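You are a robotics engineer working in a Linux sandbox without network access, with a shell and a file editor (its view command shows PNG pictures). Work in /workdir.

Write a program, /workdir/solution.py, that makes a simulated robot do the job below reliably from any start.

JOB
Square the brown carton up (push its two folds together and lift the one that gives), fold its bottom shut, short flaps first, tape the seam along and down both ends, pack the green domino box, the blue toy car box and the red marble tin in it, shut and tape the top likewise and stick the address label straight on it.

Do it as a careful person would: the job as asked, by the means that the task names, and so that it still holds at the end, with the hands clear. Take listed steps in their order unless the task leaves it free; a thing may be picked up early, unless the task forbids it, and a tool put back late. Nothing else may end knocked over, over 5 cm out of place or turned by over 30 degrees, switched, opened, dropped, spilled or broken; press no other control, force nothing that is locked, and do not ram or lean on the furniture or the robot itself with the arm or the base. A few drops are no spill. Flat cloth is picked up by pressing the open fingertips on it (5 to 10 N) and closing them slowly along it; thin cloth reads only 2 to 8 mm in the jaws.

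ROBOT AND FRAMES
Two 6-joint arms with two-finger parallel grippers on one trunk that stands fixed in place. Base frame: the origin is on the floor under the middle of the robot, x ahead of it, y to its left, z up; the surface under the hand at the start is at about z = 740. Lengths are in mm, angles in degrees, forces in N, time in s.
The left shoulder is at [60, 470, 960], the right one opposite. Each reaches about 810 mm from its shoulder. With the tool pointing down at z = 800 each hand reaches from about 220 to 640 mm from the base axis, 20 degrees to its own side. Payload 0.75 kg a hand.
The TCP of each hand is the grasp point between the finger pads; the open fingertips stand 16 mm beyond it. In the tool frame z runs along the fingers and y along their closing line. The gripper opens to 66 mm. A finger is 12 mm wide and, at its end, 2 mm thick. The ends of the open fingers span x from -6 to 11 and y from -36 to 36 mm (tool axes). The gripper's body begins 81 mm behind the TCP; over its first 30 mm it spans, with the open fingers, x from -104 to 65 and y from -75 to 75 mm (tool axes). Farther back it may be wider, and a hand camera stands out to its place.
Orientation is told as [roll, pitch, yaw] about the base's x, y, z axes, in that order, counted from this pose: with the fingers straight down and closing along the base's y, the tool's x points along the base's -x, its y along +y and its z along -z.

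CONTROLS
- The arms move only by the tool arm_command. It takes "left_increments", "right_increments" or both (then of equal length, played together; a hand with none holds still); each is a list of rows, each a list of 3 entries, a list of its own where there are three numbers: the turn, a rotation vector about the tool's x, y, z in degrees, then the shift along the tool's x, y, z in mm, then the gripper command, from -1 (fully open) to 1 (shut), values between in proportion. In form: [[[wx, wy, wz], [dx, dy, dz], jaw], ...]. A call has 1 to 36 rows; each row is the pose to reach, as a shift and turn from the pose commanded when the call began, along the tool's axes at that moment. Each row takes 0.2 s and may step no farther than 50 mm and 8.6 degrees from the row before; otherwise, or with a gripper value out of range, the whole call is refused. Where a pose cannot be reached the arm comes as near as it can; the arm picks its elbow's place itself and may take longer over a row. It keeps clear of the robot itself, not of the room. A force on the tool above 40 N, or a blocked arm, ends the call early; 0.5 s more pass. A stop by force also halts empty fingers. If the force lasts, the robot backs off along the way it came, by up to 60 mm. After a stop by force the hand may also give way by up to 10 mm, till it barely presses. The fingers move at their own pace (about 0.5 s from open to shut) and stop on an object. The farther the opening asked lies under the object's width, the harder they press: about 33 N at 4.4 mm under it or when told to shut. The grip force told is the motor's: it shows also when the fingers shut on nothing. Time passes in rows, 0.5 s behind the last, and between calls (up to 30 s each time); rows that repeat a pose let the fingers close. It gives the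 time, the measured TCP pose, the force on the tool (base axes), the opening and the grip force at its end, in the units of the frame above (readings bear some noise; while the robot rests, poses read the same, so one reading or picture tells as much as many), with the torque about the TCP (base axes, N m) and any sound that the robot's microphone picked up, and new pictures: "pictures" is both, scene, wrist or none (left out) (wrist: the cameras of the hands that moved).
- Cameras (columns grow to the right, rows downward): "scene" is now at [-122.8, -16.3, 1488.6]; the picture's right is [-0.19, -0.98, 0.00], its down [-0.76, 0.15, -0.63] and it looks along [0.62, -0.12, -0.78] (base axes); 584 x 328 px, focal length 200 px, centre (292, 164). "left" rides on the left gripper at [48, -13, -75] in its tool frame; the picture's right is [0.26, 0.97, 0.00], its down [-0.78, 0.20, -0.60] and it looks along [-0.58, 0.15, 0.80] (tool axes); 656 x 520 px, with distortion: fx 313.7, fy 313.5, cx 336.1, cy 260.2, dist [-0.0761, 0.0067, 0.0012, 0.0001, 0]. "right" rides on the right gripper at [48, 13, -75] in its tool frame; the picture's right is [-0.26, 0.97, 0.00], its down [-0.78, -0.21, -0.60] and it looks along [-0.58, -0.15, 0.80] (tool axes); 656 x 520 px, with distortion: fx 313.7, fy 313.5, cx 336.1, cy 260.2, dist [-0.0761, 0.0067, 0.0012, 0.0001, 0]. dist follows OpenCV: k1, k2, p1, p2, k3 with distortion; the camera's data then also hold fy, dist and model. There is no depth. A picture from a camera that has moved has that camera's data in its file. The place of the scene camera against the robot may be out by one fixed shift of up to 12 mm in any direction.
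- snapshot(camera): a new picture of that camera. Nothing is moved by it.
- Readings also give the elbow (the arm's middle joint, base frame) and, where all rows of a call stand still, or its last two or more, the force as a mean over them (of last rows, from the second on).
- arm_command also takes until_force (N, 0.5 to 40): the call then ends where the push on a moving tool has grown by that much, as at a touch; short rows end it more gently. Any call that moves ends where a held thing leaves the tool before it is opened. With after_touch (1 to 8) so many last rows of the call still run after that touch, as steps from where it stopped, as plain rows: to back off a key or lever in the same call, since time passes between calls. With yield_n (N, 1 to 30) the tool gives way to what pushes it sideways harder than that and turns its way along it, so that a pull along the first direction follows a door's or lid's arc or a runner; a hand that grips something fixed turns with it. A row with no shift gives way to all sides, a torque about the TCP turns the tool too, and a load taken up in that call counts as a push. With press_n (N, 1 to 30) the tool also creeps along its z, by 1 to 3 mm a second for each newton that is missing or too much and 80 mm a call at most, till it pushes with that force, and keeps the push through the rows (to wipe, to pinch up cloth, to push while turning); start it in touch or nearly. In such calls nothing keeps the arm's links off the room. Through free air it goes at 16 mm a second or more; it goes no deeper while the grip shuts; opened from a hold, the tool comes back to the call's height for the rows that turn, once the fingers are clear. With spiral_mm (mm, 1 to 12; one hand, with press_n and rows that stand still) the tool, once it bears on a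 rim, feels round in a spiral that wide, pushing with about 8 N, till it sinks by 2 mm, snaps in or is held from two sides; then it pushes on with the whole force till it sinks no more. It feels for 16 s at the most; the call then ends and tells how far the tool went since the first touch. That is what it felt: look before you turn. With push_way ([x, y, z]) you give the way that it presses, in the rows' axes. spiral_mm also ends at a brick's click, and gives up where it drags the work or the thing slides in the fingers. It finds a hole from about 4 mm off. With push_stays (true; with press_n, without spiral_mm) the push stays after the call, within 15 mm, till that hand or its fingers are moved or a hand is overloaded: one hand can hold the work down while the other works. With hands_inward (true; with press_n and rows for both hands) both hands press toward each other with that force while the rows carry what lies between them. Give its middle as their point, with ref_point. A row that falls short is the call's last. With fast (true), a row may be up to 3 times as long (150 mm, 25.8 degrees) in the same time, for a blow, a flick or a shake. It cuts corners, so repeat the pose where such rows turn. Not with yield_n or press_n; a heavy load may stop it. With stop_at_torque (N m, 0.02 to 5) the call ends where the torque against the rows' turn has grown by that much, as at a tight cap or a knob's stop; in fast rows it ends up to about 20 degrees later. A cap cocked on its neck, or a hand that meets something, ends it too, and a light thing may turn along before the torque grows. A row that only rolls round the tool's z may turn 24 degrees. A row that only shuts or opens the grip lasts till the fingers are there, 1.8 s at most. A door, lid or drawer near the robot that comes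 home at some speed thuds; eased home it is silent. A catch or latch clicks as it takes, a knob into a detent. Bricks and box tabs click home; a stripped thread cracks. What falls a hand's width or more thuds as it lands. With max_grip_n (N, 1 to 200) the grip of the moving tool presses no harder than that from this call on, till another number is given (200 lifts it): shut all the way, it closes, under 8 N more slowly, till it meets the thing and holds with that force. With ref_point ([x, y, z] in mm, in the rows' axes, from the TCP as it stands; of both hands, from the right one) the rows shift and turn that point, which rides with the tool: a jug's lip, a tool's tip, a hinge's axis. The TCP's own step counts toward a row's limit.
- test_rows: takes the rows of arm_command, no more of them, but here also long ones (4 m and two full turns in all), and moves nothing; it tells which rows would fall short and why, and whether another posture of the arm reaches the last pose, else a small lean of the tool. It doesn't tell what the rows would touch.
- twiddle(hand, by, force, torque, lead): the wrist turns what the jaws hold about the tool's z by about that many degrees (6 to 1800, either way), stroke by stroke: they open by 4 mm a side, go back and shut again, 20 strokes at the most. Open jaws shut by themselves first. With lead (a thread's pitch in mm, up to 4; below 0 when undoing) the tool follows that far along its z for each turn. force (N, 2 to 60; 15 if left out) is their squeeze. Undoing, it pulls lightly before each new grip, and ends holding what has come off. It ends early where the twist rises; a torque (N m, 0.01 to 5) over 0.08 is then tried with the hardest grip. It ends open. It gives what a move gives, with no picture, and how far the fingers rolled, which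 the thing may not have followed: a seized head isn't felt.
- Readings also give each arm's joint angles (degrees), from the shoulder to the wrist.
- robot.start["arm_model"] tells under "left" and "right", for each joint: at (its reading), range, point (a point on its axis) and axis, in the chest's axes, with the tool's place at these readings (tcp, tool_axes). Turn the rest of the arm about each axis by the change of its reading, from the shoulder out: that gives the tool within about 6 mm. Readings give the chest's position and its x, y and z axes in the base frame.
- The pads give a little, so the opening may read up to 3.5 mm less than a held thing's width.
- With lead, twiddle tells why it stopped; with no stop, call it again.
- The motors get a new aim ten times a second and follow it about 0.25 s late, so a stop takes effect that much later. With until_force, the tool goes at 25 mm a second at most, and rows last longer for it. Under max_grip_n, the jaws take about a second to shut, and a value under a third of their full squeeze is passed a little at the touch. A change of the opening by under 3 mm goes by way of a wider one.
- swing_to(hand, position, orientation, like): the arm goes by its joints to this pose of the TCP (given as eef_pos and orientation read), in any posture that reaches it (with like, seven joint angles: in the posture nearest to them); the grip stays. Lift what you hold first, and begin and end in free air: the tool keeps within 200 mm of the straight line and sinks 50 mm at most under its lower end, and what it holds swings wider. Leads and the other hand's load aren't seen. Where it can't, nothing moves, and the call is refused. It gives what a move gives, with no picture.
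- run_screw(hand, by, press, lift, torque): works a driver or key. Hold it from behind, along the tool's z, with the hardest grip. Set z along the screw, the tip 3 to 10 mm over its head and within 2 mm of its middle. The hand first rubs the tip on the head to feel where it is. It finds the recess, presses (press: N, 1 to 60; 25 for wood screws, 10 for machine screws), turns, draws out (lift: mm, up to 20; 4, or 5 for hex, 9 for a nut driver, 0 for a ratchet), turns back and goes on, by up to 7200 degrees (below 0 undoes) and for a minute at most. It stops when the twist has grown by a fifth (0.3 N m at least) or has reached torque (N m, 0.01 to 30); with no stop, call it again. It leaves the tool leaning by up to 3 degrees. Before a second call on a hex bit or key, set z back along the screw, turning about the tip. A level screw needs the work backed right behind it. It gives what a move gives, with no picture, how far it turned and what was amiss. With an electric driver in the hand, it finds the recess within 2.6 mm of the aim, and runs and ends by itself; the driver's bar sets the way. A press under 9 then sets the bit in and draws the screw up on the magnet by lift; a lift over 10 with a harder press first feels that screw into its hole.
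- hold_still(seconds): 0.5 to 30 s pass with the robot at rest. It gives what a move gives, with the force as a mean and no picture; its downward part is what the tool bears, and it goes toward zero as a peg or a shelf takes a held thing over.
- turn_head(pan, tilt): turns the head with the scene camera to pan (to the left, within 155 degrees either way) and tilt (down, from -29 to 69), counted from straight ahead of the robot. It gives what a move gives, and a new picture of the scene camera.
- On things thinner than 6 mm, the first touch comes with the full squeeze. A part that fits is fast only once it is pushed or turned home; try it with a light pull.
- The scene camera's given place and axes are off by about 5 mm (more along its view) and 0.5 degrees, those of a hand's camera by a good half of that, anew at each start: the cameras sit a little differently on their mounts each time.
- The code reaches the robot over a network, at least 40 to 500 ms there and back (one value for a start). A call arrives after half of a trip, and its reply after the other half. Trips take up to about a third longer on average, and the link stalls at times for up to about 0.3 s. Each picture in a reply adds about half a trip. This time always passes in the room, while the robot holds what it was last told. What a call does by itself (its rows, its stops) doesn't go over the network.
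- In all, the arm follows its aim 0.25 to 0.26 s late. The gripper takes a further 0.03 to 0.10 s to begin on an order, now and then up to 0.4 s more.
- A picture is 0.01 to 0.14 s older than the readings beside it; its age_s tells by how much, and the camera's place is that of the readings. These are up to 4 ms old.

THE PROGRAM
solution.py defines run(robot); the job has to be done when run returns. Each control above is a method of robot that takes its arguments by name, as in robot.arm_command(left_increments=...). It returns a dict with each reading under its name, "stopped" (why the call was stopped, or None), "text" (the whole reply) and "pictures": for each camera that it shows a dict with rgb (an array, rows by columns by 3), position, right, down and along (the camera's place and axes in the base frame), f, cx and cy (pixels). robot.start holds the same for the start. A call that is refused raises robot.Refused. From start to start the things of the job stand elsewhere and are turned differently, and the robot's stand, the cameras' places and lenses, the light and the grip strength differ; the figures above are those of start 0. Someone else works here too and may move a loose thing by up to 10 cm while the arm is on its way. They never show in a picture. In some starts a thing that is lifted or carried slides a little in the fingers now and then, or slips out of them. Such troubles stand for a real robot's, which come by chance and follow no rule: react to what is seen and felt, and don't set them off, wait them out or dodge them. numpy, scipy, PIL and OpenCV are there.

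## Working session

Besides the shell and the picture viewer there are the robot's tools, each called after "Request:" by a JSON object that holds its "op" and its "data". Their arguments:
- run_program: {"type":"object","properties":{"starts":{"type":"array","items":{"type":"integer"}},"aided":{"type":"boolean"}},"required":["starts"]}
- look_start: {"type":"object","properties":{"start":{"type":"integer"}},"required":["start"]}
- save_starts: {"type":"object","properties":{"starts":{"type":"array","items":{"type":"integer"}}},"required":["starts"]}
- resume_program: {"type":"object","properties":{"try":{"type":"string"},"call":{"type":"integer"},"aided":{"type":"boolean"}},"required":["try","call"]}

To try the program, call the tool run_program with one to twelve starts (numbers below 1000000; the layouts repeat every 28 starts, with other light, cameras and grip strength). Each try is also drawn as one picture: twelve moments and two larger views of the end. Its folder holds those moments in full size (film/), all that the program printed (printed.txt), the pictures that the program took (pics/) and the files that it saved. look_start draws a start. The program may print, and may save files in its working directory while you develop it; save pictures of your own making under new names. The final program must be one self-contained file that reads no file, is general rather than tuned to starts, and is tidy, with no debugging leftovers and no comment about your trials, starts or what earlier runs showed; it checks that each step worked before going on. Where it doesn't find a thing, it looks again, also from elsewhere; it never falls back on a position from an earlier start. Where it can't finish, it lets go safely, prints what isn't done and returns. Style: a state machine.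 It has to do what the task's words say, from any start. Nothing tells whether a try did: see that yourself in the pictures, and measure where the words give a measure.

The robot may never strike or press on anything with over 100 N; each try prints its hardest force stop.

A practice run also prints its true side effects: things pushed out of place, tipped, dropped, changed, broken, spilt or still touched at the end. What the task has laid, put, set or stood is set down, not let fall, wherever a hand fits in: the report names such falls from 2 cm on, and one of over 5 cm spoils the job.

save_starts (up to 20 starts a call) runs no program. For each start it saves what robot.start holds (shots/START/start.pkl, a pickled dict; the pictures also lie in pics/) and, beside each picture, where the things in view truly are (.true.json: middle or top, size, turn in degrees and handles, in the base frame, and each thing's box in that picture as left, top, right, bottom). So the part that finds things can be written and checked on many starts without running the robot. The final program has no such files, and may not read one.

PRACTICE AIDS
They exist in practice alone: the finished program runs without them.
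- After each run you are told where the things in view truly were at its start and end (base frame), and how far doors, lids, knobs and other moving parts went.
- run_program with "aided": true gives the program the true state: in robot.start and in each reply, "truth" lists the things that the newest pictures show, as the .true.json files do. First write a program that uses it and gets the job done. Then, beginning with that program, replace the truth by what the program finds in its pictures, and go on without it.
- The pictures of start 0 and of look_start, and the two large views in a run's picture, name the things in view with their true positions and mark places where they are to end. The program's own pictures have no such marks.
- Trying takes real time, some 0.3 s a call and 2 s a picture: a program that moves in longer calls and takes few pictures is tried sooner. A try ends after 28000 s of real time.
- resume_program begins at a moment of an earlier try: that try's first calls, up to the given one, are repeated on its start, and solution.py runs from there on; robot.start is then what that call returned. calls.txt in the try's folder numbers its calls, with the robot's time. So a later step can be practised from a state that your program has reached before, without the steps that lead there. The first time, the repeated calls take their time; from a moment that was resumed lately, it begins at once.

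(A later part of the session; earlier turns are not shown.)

View /workdir/view/a.png

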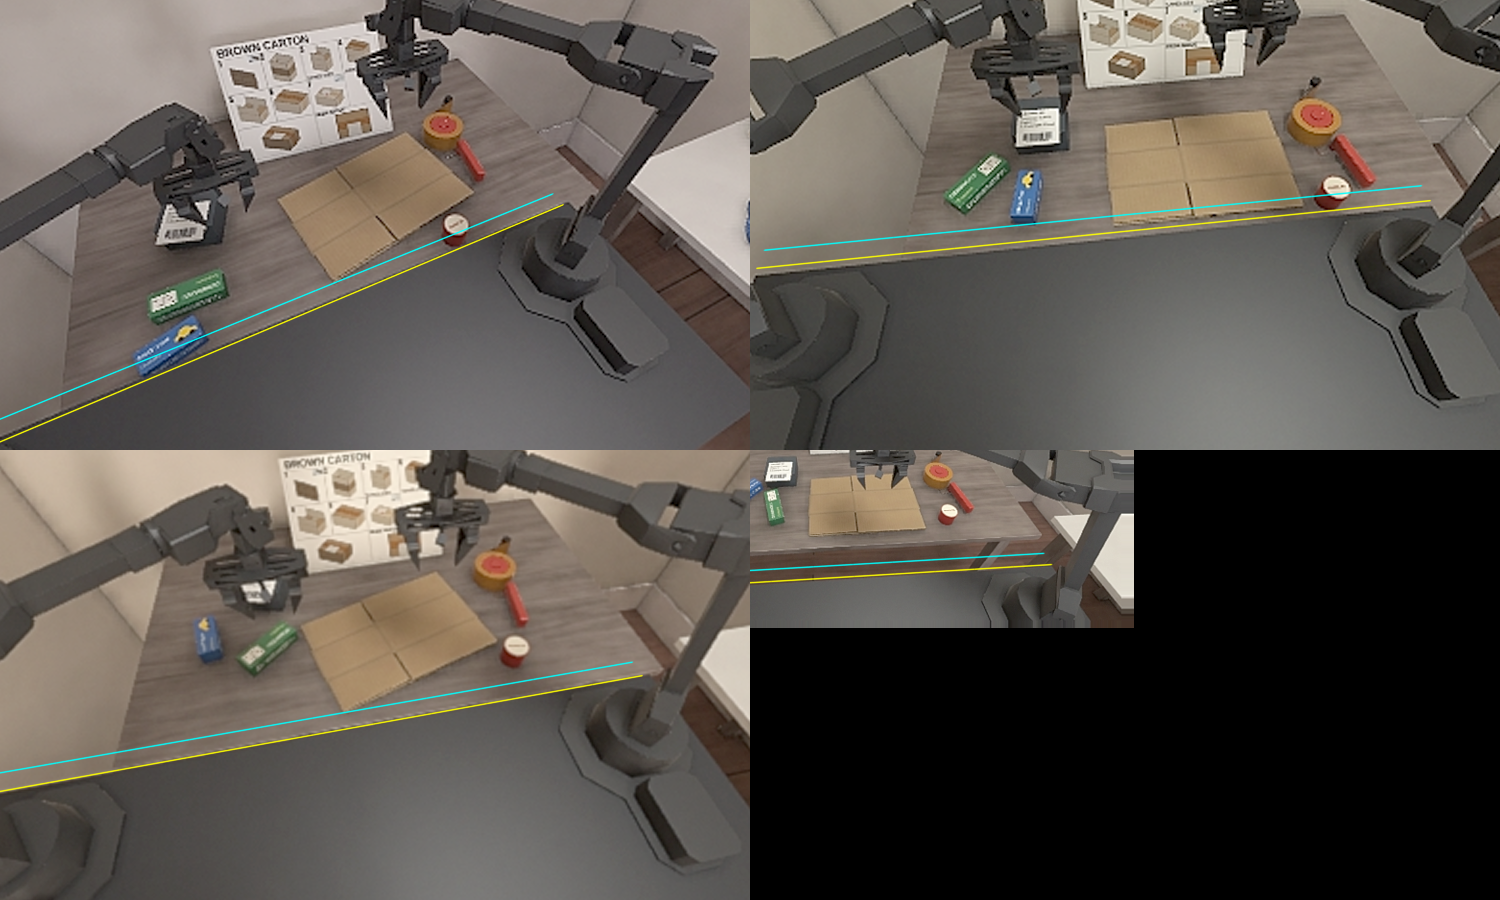

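```bash
cd /workdir; wc -l src/*; cat src/a_geo.py src/b_route.py
```

```text
  213 src/a_geo.py
  105 src/b_route.py
  274 src/c_rig.py
   90 src/d_cam.py
  151 src/e_calib.py
  185 src/f_things.py
  190 src/g_bench.py
  553 src/h_job.py
   25 src/y_run.py
 1786 total
import re
from collections import Counter, namedtuple
from functools import cached_property, partial

import numpy as np
import cv2
from scipy import ndimage
from scipy.linalg import block_diag
from scipy.sparse import coo_matrix
from scipy.sparse.csgraph import connected_components, shortest_path
from scipy.spatial.transform import Rotation

# ---------------------------------------------------------------- geometry

TABLE = 740.0
UP = np.array([0.0, 0.0, 1.0])
TOOL_DOWN = np.diag([-1.0, 1.0, -1.0])


def V(*values):
    return np.array(values, float)


def norm(v):
    return float(np.linalg.norm(v))


def unit(v):
    return np.asarray(v, float) / norm(v)


def wrap(angle, period=360.0):
    return (angle + period / 2) % period - period / 2


def sind(angle):
    return np.sin(np.radians(angle))


def cosd(angle):
    return np.cos(np.radians(angle))


def heading(v):
    return float(np.degrees(np.arctan2(v[1], v[0])))


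def Rx(a):
    c, s = cosd(a), sind(a)
    return np.array([[1, 0, 0], [0, c, -s], [0, s, c]])


def Ry(a):
    c, s = cosd(a), sind(a)
    return np.array([[c, 0, s], [0, 1, 0], [-s, 0, c]])


def Rz(a):
    c, s = cosd(a), sind(a)
    return np.array([[c, -s, 0], [s, c, 0], [0, 0, 1]])


def turn(vector):
    """Rotation matrix of a rotation vector in degrees."""
    return cv2.Rodrigues(np.radians(np.asarray(vector, float)))[0]


def turn_of(R):
    """Rotation vector, in degrees, of a rotation matrix."""
    return Rotation.from_matrix(R).as_rotvec(degrees=True)


def from_rpy(angles):
    return Rz(angles[2]) @ Ry(angles[1]) @ Rx(angles[0]) @ TOOL_DOWN


def to_rpy(R):
    return Rotation.from_matrix(R @ TOOL_DOWN).as_euler("xyz", degrees=True)


def axes(z, x=None, y=None):
    """Axes with the given z, and with x or y as near as can be to the given one."""
    z = unit(z)
    if x is not None:
        y = np.cross(z, x)
    x = unit(np.cross(y, z))
    return np.column_stack([x, np.cross(z, x), z])


class Pose:
    """A rigid frame. pose @ other chains frames; pose.at(...) maps points out of it."""

    def __init__(self, p, R=None):
        self.p = np.array(p, float)
        self.R = np.eye(3) if R is None else np.array(R, float)

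    def __matmul__(self, other):
        return Pose(self.p + self.R @ other.p, self.R @ other.R)

    def __add__(self, shift):
        return Pose(self.p + shift, self.R)

    def __sub__(self, shift):
        return Pose(self.p - shift, self.R)

    def inv(self):
        return Pose(-self.R.T @ self.p, self.R.T)

    def at(self, *point):
        return np.asarray(point[0] if len(point) == 1 else point, float) @ self.R.T + self.p

    def local(self, points):
        return (np.asarray(points, float) - self.p) @ self.R

    def shifted(self, *shift):
        return Pose(self.at(*shift), self.R)

    def turned(self, vector, about):
        R = turn(vector)
        return Pose(about + R @ (self.p - about), R @ self.R)

    def blend(self, other, t):
        return Pose(self.p + t * (other.p - self.p), self.R @ turn(t * turn_of(self.R.T @ other.R)))

    def gap(self, other):
        return norm(self.p - other.p), norm(turn_of(self.R.T @ other.R))

    @property
    def yaw(self):
        return heading(self.R[:, 0])


class Trouble(Exception):
    """A step that did not work out."""


# ---------------------------------------------------------------- arm kinematics

SHOULDER = {"left": V(60, 470, 960), "right": V(60, -470, 960)}
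BASE = {side: Pose(point) for side, point in SHOULDER.items()}      # where calibration finds the shoulders to be
SIDE = {"left": 1.0, "right": -1.0}
UPPER_ARM, ELBOW_KINK, FOREARM, HAND = 305.94, 11.31, 300.0, 199.8
JOINT_LOW = V(-175, -104, 2, -175, -105, -175)
JOINT_HIGH = V(175, 70, 178, 175, 126, 175)


def links(side, q, base=None):
    """Elbow, wrist centre and tool pose at the given joint angles, with the arm on its true base or another."""
    s, base = -SIDE[side], base or BASE[side]
    waist = base.R @ Rz(s * q[0])
    elbow = base.p + UPPER_ARM * (waist @ Ry(q[1] + ELBOW_KINK))[:, 2]
    forearm = waist @ Ry(q[1] + q[2])
    wrist = elbow + FOREARM * forearm[:, 2]
    R = forearm @ Rz(s * q[3]) @ Ry(q[4]) @ Rz(s * q[5])
    return elbow, wrist, Pose(wrist + HAND * R[:, 2], R)


def forward(side, q, base=None):
    return links(side, q, base)[2]


def levers(side, q):
    """How elbow, wrist and TCP move with each joint, in metres a radian: [joint, point, axis]."""
    def points(angles):
        elbow, wrist, tool = links(side, angles)
        return np.array([elbow, wrist, tool.p])
    return (np.array([points(q + 0.01 * row) for row in np.eye(6)]) - points(q)) / np.radians(10)


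def postures(side, pose):
    """The two sets of joint angles that give a tool pose (none if it is too far)."""
    s, pose = -SIDE[side], BASE[side].inv() @ pose
    w = pose.p - HAND * pose.R[:, 2]
    d = norm(w)
    if not 60 < d < UPPER_ARM + FOREARM - 0.3:
        return []
    lean = np.degrees(np.arctan2(np.hypot(w[0], w[1]), w[2]))
    q2 = lean - ELBOW_KINK - np.degrees(np.arccos((UPPER_ARM**2 + d * d - FOREARM**2) / (2 * UPPER_ARM * d)))
    q3 = lean - q2 + np.degrees(np.arccos((FOREARM**2 + d * d - UPPER_ARM**2) / (2 * FOREARM * d)))
    M = (Rz(heading(w)) @ Ry(q2 + q3)).T @ pose.R
    q4, q6 = heading(M[:, 2]), heading([-M[2, 0], M[2, 1]])
    q5 = np.degrees(np.arccos(np.clip(M[2, 2], -1, 1)))
    return [V(s * heading(w), q2, q3, s * wrap(q4 + flip), sign * q5, s * wrap(q6 + flip))
            for flip, sign in ((0, 1), (180, -1))]


def nearest_posture(side, pose, near):
    options = [near + wrap(q - near) for q in postures(side, pose)]
    return min(options, key=lambda q: norm(q - near)) if options else None


def within_reach(side, pose, reach=588.0):
    """The pose, leant about the fingertips toward the shoulder as far as the reach demands."""
    tips = pose.at(0, 0, 16)
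    for _ in range(40):
        wrist = pose.at(0, 0, -HAND)
        if norm(wrist - SHOULDER[side]) <= reach:
            break
        pose = pose.turned(unit(np.cross(wrist - tips, SHOULDER[side] - tips)), tips)
    return pose


def raised(side, q, rise):
    """Joint angles that put the TCP higher without use of the wrist, which may be near its dead point."""
    target, q = forward(side, q).p + rise * UP, np.array(q)
    for _ in range(3):
        q[:3] += np.degrees(np.linalg.solve(levers(side, q)[:3, 2].T, (target - forward(side, q).p) / 1000))
    return q


def slack(q):
    """Degrees left to the nearest joint limit; a nearly straight elbow counts as one."""
    return float(min(np.min(q - JOINT_LOW), np.min(JOINT_HIGH - q), q[2] - 22))

# ---------------------------------------------------------------- finding a free way


def lattice(xs, ys, zs):
    return np.array([(x, y, z) for x in xs for y in ys for z in zs], float)


GRIPPER_BODY = np.vstack([lattice((-18, 18), np.linspace(-78, 78, 5), (-75, -112)),
                          lattice((62,), (-34, 0, 34), (-75, -110)),
                          lattice((-115, -86, -58), (-21, 21), (-88, -120, -155)),
                          lattice((-32, 32), (-32, 32), (-150, -200))])


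FINGER = [np.vstack([lattice((-6, 11), (0, 3), (17,)), lattice((-15, 18), (0, 25), (-38,))]),
          lattice((-15, 18), (0, 42), (-40, -75))]


def hand_points(gap):
    """Points on the outside of a hand, in the tool frame. The fingers are wedges."""
    fingers = [lattice((-6 - 0.25 * d, 11 + 0.25 * d), np.array([-1, 1]) * (gap / 2 + 2 + min(0.45 * d, 24)), (16 - d,))
               for d in (0, 22, 44, 66)]
    return np.vstack(fingers + [GRIPPER_BODY])


def arm_parts(side, q, gap):
    """Fingers, limbs and gripper body as convex parts, to blank them out of pictures."""
    elbow, wrist, tool = links(side, q)
    fingers = [tool.at(part * V(1, s, 1) + V(0, s * gap / 2, 0)) for s in (-1, 1) for part in FINGER]
    limbs = [np.vstack([lattice((-42, 42), (-42, 42), (-42, 42)) + end for end in ends])
             for ends in ((SHOULDER[side], elbow), (elbow, wrist))]
    return fingers, limbs, tool.at(GRIPPER_BODY)


class Block:
    """A box to keep clear of, given by two opposite corners in a frame."""

    def __init__(self, frame, low, high):
        self.frame, self.low, self.high = frame, V(*low), V(*high)

    def distance(self, points):
        local = self.frame.local(points)
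        beyond = np.maximum(self.low - local, local - self.high)
        return np.linalg.norm(np.maximum(beyond, 0), axis=-1) + np.minimum(beyond.max(-1), 0)


ORIGIN = Pose((0, 0, 0))
FURNITURE = [Block(ORIGIN, (0, -2000, 0), (2000, 2000, TABLE)), Block(ORIGIN, (-500, -800, 0), (213, 800, 833))]


def clearance(arm, q, blocks):
    """The least distance from hand, load and forearm to any of the blocks."""
    elbow, wrist, tool = links(arm.side, q)
    outline = tool.at(np.vstack([hand_points(arm.gap), arm.load]))
    forearm = np.linspace(elbow, wrist, 6)
    return min(min(b.distance(outline).min(), b.distance(forearm).min() - 40) for b in blocks)


def blocks_of(arm):
    """An arm where it stands, as blocks for the other one to avoid."""
    elbow, wrist, tool = links(arm.side, arm.q_goal)
    blocks = [Block(tool, (-25, -60, -80), (30, 60, 16)), Block(tool, (-115, -80, -215), (62, 80, -75)),
              Block(Pose(elbow, axes(wrist - elbow, x=UP)), (-40, -40, -40), (40, 40, FOREARM + 40))]
    return blocks + ([Block(tool, arm.load.min(0), arm.load.max(0))] if len(arm.load) else [])


def joint_length(a, b):
    return norm((a - b) * V(1, 1, 0.8, 0.4, 0.5, 0.25))


def find_route(arm, target, blocks, margin=28.0):
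    """Joint angles to pass, the target last, that keep the arm clear of the blocks."""
    nodes = [arm.q_goal, target]
    ends = [(forward(arm.side, q), clearance(arm, q, blocks)) for q in nodes]

    def free(q):
        tool = forward(arm.side, q)
        needed = min([margin] + [room - 4 + 0.15 * norm(tool.p - pose.p) for pose, room in ends])
        return slack(q) >= 0 and clearance(arm, q, blocks) >= needed

    def open_between(a, b):
        steps = np.linspace(a, b, int(joint_length(a, b) / 1.5) + 2)
        return all(free(q) for q in np.random.default_rng(0).permutation(steps))

    random = np.random.default_rng(0)
    shut = set()
    for _ in range(8):
        while True:
            cost = np.array([[0 if (i, j) in shut else joint_length(a, b) + 10 for j, b in enumerate(nodes)]
                             for i, a in enumerate(nodes)])
            before = shortest_path(cost, indices=0, return_predecessors=True)[1]
            if before[1] < 0:
                break
            way = [1]
            while way[0]:
                way.insert(0, before[way[0]])
            blocked = next(((i, j) for i, j in zip(way, way[1:]) if not open_between(nodes[i], nodes[j])), None)
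            if blocked is None:
                return [nodes[i] for i in way[1:]]
            shut |= {blocked, blocked[::-1]}
        for t in np.repeat((0, 0.5, 1), 5):
            q = nodes[0] + t * (target - nodes[0]) + random.normal(V(-6, -14, 0, 0, 0, 0), V(10, 10, 12, 10, 14, 10))
            if free(q):
                nodes.append(q)
    raise Trouble("there is no free way for the %s arm" % arm.side)
```

```bash
cd /workdir; cat src/c_rig.py src/d_cam.py
```

```text
# ---------------------------------------------------------------- moving the arms

OPEN, SHUT = -1.0, 1.0
Row = namedtuple("Row", "aim q play jaw push")


def jaw_for(gap):
    return float(np.clip(1 - gap / 33.0, OPEN, SHUT))


class Arm:
    """One arm. All poses and joint angles are true ones, that is readings plus offsets."""

    SOFTNESS = V(0.33, 0.21, 0.2, 0.72, 0.3, 2.0)    # degrees that each joint gives per N m
    MASSES = V(0.92, 0.87, 0.3)                      # kg, as if at elbow, wrist and TCP

    def __init__(self, side):
        self.side = side
        self.offsets = np.zeros(6)      # true joint angles less the motors' readings
        self.mount = None               # the hand camera in the tool frame
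        self.table_colour = None        # as that camera sees it
        self.q_read = None
        self.aim = None                 # pose last commanded, as the motors count
        self.unsure = False             # whether a stop has left that pose in doubt
        self.q_goal = None              # joint angles last asked for
        self.play = np.zeros(6)         # the way each joint last moved, -1 to 1
        self.trim = np.zeros(6)         # lag that the friction model leaves over
        self.push = np.zeros(3)         # force that the tool is to exert
        self.jaw = OPEN
        self.force = np.zeros(3)
        self.gap = 66.0
        self.held = None                # the thing in the fingers
        self.hold = None                # its pose in the tool frame

    def read(self, reply):
        self.q_read = np.delete(V(*reply[self.side + "_joint angles"]), 2)
        self.as_read = Pose(reply[self.side + "_eef_pos"], from_rpy(reply[self.side + "_orientation"]))
        self.force = V(*reply[self.side + "_ft_force"])
        self.gap = reply[self.side + "_finger_gap"]

    @property
    def q(self):
        return self.q_read + self.offsets

    @property
    def pose(self):
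        return forward(self.side, self.q)

    @property
    def goal(self):
        return forward(self.side, self.q_goal)

    @property
    def tips(self):
        return self.pose.at(0, 0, 16)

    @property
    def load(self):
        """Points on what the hand holds, in the tool frame."""
        return self.hold.at(self.held.bulk) if self.held else np.zeros((0, 3))

    def command_for(self, q, play, push=(0, 0, 0)):
        """The pose to command so that weight, friction and the push leave the joints at q."""
        arms = levers(self.side, q)
        load = -9.81 * arms[:, :, 2] @ self.MASSES
        sag = V(0, 0.31, -0.16, 0, 0.05, 0) + V(0, 0.165, 0.13, 0.86, 0.26, 0) * load
        friction = V(0.18, 0.52, 0.43, 0.15, 0.26, 0.2) + V(0, 0.098, 0, 0.25, 0.07, 0) * np.abs(load)
        give = self.SOFTNESS * (arms[:, 2] @ push)
        return forward(self.side, q - self.offsets - sag + friction * play - self.trim + give, Pose(SHOULDER[self.side]))

    def solve(self, pose, near=None):
        q = nearest_posture(self.side, pose, self.q_goal if near is None else near)
        if q is None or slack(q) < 0:
            raise Trouble("the %s hand cannot reach %s" % (self.side, np.round(pose.p)))
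        return q


class Rig:
    """Both arms, and the calls that move them."""

    ROW, ROWS = (49.0, 8.4), 36

    def __init__(self, robot):
        self.robot = robot
        self.left, self.right = self.arms = Arm("left"), Arm("right")
        self.things = []                # what stands on the table
        self.fences = []                # further blocks to keep out of
        self.head = ORIGIN              # correction to the told pose of the scene camera
        self.table_colour = None        # as that camera sees it
        self.take(robot.start)
        for arm in self.arms:
            arm.aim, arm.q_goal = arm.as_read, arm.q
            arm.mount = arm.as_read.inv() @ mount_of(robot.start["pictures"][arm.side])

    def take(self, reply):
        for arm in self.arms:
            if arm.side + "_eef_pos" in reply:
                arm.read(reply)
                if arm.held:
                    arm.held.pose = arm.pose @ arm.hold
        return reply

    def call(self, name, **arguments):
        return self.take(getattr(self.robot, name)(**arguments))

    def swing(self, arm, q, push=(0, 0, 0)):
        """Go by the joints through free air. This also makes the commanded pose known exactly."""
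        arm.play = np.clip(np.trunc((q - arm.q) / 0.3), -1, 1)
        arm.trim = np.zeros(6)
        aim = arm.command_for(q, arm.play, push)
        self.call("swing_to", hand=arm.side, position=aim.p.tolist(), orientation=to_rpy(aim.R).tolist(),
                  like=np.insert(q - arm.offsets, 2, 0).tolist())
        arm.aim, arm.q_goal, arm.unsure = aim, np.array(q), False

    def run(self, joints, jaws=None, push=None, rest=False, **options):
        """Play lists of joint angles, one list for each moving arm, in step. Trouble if that is stopped.

        jaws gives lists of gripper commands likewise, push the forces to build up on the way.
        With rest the command ends in the middle of the friction, where the joints do not creep.
        """
        count = max(len(qs) for qs in joints.values())
        plan = {}
        for arm, qs in joints.items():
            grips, force = (jaws or {}).get(arm, [arm.jaw]), (push or {}).get(arm, arm.push)
            plan[arm] = [(qs[min(i, len(qs) - 1)], grips[min(i, len(grips) - 1)],
                          arm.push + (force - arm.push) * min(i + 1, count) / count, i < count + 2)
                         for i in range(count + 3 * rest)]
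        done, slips = 0, 0
        while done < count + 3 * rest:
            rows, reached = self.rows_for({arm: steps[done:] for arm, steps in plan.items()})
            stop = self.send(rows, options)
            if not stop:
                done += reached[-1]
                continue
            # Fingers that only brush past card count as holding it, so this stop can be idle.
            slips += 1
            if "left the tool" not in stop or slips > 8 or any(arm.held and arm.gap < arm.held.width / 2 for arm in joints):
                raise Trouble("a move was stopped: " + stop.splitlines()[0])
            for arm in joints:
                self.swing(arm, arm.q, plan[arm][min(done + reached[-1], count) - 1][2])
            row = re.search(r"row (\d+)", stop)
            done += ([0] + reached)[min(int(row.group(1)) - 1, len(reached))] if row else 0

    def rows_for(self, plan):
        """Rows for one call, and for each row how many steps of the plan are done after it."""
        last = {arm: Row(arm.aim, arm.q_goal, arm.play, arm.jaw, arm.push) for arm in plan}
        rows, reached = {arm: [] for arm in plan}, []
        for i, steps in enumerate(zip(*plan.values())):
            new, parts = {}, 1
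            for arm, (q, jaw, force, moving) in zip(plan, steps):
                play = np.clip(last[arm].play + (q - last[arm].q) / 0.15, -1, 1) * moving
                arm.trim = arm.trim * np.exp(-np.abs(q - last[arm].q) / 4)
                new[arm] = Row(arm.command_for(q, play, force), q, play, jaw, force)
                parts = max(parts, *np.ceil(np.divide(last[arm].aim.gap(new[arm].aim), self.ROW)).astype(int))
            if len(reached) + parts > self.ROWS and reached:
                break
            for arm in plan:
                rows[arm] += [new[arm]._replace(aim=last[arm].aim.blend(new[arm].aim, t))
                              for t in np.arange(1, parts + 1) / parts]
            reached += [i] * (parts - 1) + [i + 1]
            last = new
        return rows, reached

    def send(self, rows, options):
        """One call of arm_command. Gives the reason if it was stopped."""
        arguments = dict(options, pictures="none")
        for arm, arm_rows in rows.items():
            steps = [(arm.aim.inv() @ row.aim, row.jaw) for row in arm_rows]
            arguments[arm.side + "_increments"] = [[turn_of(s.R).tolist(), s.p.tolist(), float(jaw)] for s, jaw in steps]
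        reply = self.call("arm_command", **arguments)
        for arm, arm_rows in rows.items():
            if reply["stopped"]:
                row = min(arm_rows, key=lambda r: sum(r.aim.gap(arm.as_read)))
                arm.aim, arm.q_goal, arm.jaw, arm.push, arm.unsure = arm.as_read, arm.q, row.jaw, np.zeros(3), True
            else:
                arm.aim, arm.q_goal, arm.play, arm.jaw, arm.push = arm_rows[-1]
        return reply["stopped"] and "%s %s" % (reply["stopped"], reply["text"])

    def move(self, paths, step=25.0, spin=6.0, hold=0, **options):
        """Move tools along straight lines. paths maps arms to their poses, or is a list of such maps."""
        if isinstance(paths, list):
            paths = {arm: [stage[arm] for stage in paths] for arm in paths[0]}
        paths = {arm: p if isinstance(p, list) else [p] for arm, p in paths.items()}
        now = {arm: arm.goal for arm in paths}
        joints = {arm: [] for arm in paths}
        for i in range(max(len(p) for p in paths.values())):
            ahead = {arm: p[min(i, len(p) - 1)] for arm, p in paths.items()}
            parts = max(1, *(int(np.ceil(max(np.divide(now[arm].gap(ahead[arm]), (step, spin))) - 1e-6)) for arm in paths))
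            for arm in paths:
                for t in np.arange(1, parts + 1) / parts:
                    joints[arm].append(arm.solve(now[arm].blend(ahead[arm], t), joints[arm][-1] if joints[arm] else None))
            now = ahead
        self.run({arm: qs + qs[-1:] * hold for arm, qs in joints.items()}, **options)

    def glide(self, arm, stops, step=42.0, spin=7.5, **options):
        """Move by the joints, evenly, through a list of joint angles."""
        joints, q = [], arm.q_goal
        for stop in stops:
            probe = [forward(arm.side, q + t * (stop - q)) for t in np.linspace(0, 1, 9)]
            parts = max(max(np.divide(a.gap(b), (step, spin))) for a, b in zip(probe, probe[1:])) * 8
            parts = int(np.ceil(max(parts, np.abs(stop - q).max() / 10, 1)))
            joints += [q + t * (stop - q) for t in np.arange(1, parts + 1) / parts]
            q = stop
        self.run({arm: joints}, **options)

    def other(self, arm):
        return self.left if arm is self.right else self.right

    def standing(self, *but):
        """The things with a known place that are in no hand."""
        return [t for t in self.things if t.pose and t not in but + (self.left.held, self.right.held)]

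    def surroundings(self, *but):
        return FURNITURE + self.fences + [thing.block() for thing in self.standing(*but)]

    def obstacles(self, arm):
        return self.surroundings() + blocks_of(self.other(arm))

    def posture_for(self, arm, poses):
        """Joint angles for the first pose, such that the others can follow without a wrist flip."""
        best = None
        for first in postures(arm.side, poses[0]):
            qs = [first]
            for a, b in zip(poses, poses[1:]):
                for t in (0.25, 0.5, 0.75, 1):
                    qs.append(None if qs[-1] is None else nearest_posture(arm.side, a.blend(b, t), qs[-1]))
            if qs[-1] is not None and min(map(slack, qs)) >= 0:
                cost = joint_length(first, arm.q_goal) + 8 * max(12 - min(map(slack, qs)), 0) + 40 * (first[4] < 0)
                if best is None or cost < best[0]:
                    best = cost, first
        if best is None:
            raise Trouble("the %s hand cannot reach %s" % (arm.side, np.round(poses[0].p)))
        return best[1]

    def travel(self, arm, *poses, jaw=None):
        """Go round all obstacles to the first pose, or to joint angles. The other poses are the ones to follow."""
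        target = self.posture_for(arm, poses) if isinstance(poses[0], Pose) else poses[0]
        self.glide(arm, find_route(arm, target, self.obstacles(arm)), rest=not arm.unsure)
        if arm.unsure:
            self.swing(arm, target, arm.push)
        if jaw not in (None, arm.jaw):
            self.grip({arm: jaw})

    def settle(self, *arms, within=2.5, tries=2):
        """Correct what is left between the goal and the reading. For free air only."""
        for _ in range(tries):
            off = [a for a in arms if a.pose.gap(a.goal)[0] > within or a.pose.gap(a.goal)[1] > 0.4 * within]
            if not off:
                return
            for arm in off:
                error = arm.q - arm.q_goal
                error[np.abs(error) < V(0.06, 0.06, 0.08, 0.15, 0.15, 0.25)] = 0
                reverse = error * arm.play > 0
                error[reverse & (np.abs(error) < 0.25)] = 0
                arm.play = np.where(error != 0, -np.sign(error), arm.play)
                arm.trim = np.clip(np.where(reverse & (error != 0), -0.1 * np.sign(error), arm.trim + error), -2, 2)
            self.run({arm: [arm.q_goal] for arm in off}, rest=True)

    def grip(self, jaws, rows=3, **options):
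        self.run({arm: [arm.q_goal] * rows for arm in jaws}, {arm: [jaw] for arm, jaw in jaws.items()}, **options)

    def press(self, forces, rows=3):
        self.run({arm: [arm.q_goal] * rows for arm in forces}, push=forces)

    def picture(self, arm=None):
        """A new picture of an arm's camera, or of the scene camera, with its true place."""
        name = arm.side if arm else "scene"
        data = self.call("snapshot", camera=name)["pictures"][name]
        hands = []
        for each in self.arms:
            fingers, limbs, body = arm_parts(each.side, each.q, each.gap)
            hands += fingers + limbs + [body] * (each is not arm)
        return Camera(data, arm.pose @ arm.mount if arm else self.head @ mount_of(data), hands, (arm or self).table_colour)

# ---------------------------------------------------------------- cameras and colours


def mount_of(data):
    """The pose (x right, y down, z along) that the robot tells for a picture."""
    return Pose(data["position"], axes(data["along"], x=data["right"]))


def ramp(values, low, high):
    return np.clip((values - low) / (high - low), 0, 1)


class Camera:
    """A picture, freed of lens distortion, with the pose that it was taken from."""

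    def __init__(self, data, pose, hands=(), table_colour=None):
        rgb = np.asarray(data["rgb"], np.uint8)
        zoom = 2 if data["f"] < 250 else 1
        self.pose, self.hands, self.table_colour = pose, hands, table_colour
        self.size = (rgb.shape[1] * zoom, rgb.shape[0] * zoom)
        self.f, self.centre = data["f"] * zoom * 0.96, V(data["cx"], data["cy"]) * zoom
        lens = np.array([[data["f"], 0, data["cx"]], [0, data.get("fy", data["f"]), data["cy"]], [0, 0, 1]])
        ideal = np.array([[self.f, 0, self.centre[0]], [0, self.f, self.centre[1]], [0, 0, 1]])
        maps = cv2.initUndistortRectifyMap(lens, V(*data.get("dist", np.zeros(5))), None, ideal, self.size, cv2.CV_32FC1)
        self.rgb = cv2.remap(rgb, *maps, cv2.INTER_CUBIC, borderMode=cv2.BORDER_REPLICATE)

    def project(self, points):
        local = self.pose.local(points)
        return self.centre + self.f * local[..., :2] / np.maximum(local[..., 2:], 1.0)

    def on_level(self, pixel, z):
        ray = self.pose.R @ np.append((pixel - self.centre) / self.f, 1)
        return self.pose.p + ray * (z - self.pose.p[2]) / min(ray[2], -1e-3)

    def silhouette(self, parts, near=12.0):
        """The mask that convex parts, each given by its corner points, cover in the picture."""
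        mask = np.zeros(self.size[::-1], np.uint8)
        for points in parts:
            local = self.pose.local(points)
            ahead, behind = local[local[:, 2] >= near], local[local[:, 2] < near][:, None]
            cuts = ahead + (behind - ahead) * (ahead[:, 2:] - near) / (ahead[:, 2:] - behind[:, :, 2:])
            local = np.vstack([ahead, cuts.reshape(-1, 3)])
            if len(local):
                pixels = np.clip(self.centre + self.f * local[:, :2] / local[:, 2:], -2e4, 2e4)
                cv2.fillConvexPoly(mask, cv2.convexHull(np.round(16 * pixels).astype(np.int32)), 1, cv2.LINE_8, 4)
        return mask

    @cached_property
    def clear(self):
        """Where the robot is not in the way."""
        return 1 - cv2.dilate(self.silhouette(self.hands), np.ones((7, 7), np.uint8))

    def pixels_at(self, points):
        """Rows and columns of those points that the picture shows."""
        pixels = np.round(self.project(points)).astype(int)
        columns, rows = pixels[((pixels >= 0) & (pixels < self.size)).all(1)].T
        return rows[self.clear[rows, columns] > 0], columns[self.clear[rows, columns] > 0]

    @cached_property
    def colours(self):
        """How surely each pixel has each of the job's colours, from 0 to 1, judged against the table's."""
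        r, g, b = np.moveaxis(np.log(cv2.GaussianBlur(self.rgb.astype(np.float32), None, 0.8) + 3) - self.table_colour, 2, 0)
        warm, cool, light = r - g, b - g, np.maximum(np.maximum(r, g), b)
        lit = ramp(light, -1.35, -0.95)
        brownish = ramp(cool, -0.09, -0.19) * ramp(warm, -0.12, -0.02) * ramp(warm + 0.6 * cool, 0.22, 0.08) * lit
        return {"lit": lit, "brown": brownish,
                "orange": brownish * ramp(warm - cool, 0.5, 0.7) * ramp(warm, 0.12, 0.2),
                "red": ramp(warm + 0.4 * cool, 0.3, 0.55) * lit,
                "green": ramp(warm + cool, -0.2, -0.45) * ramp(cool, 0.15, 0.05) * ramp(warm, -0.15, -0.25) * lit,
                "blue": ramp(cool - warm, 0.45, 0.7) * ramp(cool, 0.15, 0.28) * lit,
                "yellow": ramp(cool, -0.3, -0.6) * ramp(warm + 0.15 * cool, 0.08, 0) * ramp(light, 0, 0.3),
                "white": ramp(light - 2.5 * np.maximum(warm, -0.14), 0.55, 0.85) * ramp(np.hypot(warm + 0.1, cool), 0.24, 0.17)}

    def share(self, colour, points):
        """How much of a colour the picture shows at these points, and how many of them it shows."""
        seen = self.pixels_at(points)
        return float(self.colours[colour][seen].sum() / max(len(seen[0]), 1)), len(seen[0]) / len(points)


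def table_colour(cameras):
    """The colour that these pictures show the bare table in, as logarithms."""
    points = lattice(np.linspace(300, 700, 40), np.linspace(-560, 420, 60), (TABLE,))
    logs = np.log(np.vstack([camera.rgb[camera.pixels_at(points)] for camera in cameras]) + 3.0)
    tints = logs[:, [0, 2]] - logs[:, 1:2]
    middle = V(0.15, -0.12)
    for radius in (0.15, 0.1, 0.07, 0.05, 0.05):
        near = np.linalg.norm(tints - middle, axis=1) < radius
        middle = np.median(tints[near], axis=0) if near.any() else middle
    return (np.median(logs[near if near.any() else ~near, 1]) + V(middle[0], 0, middle[1])).astype(np.float32)
```

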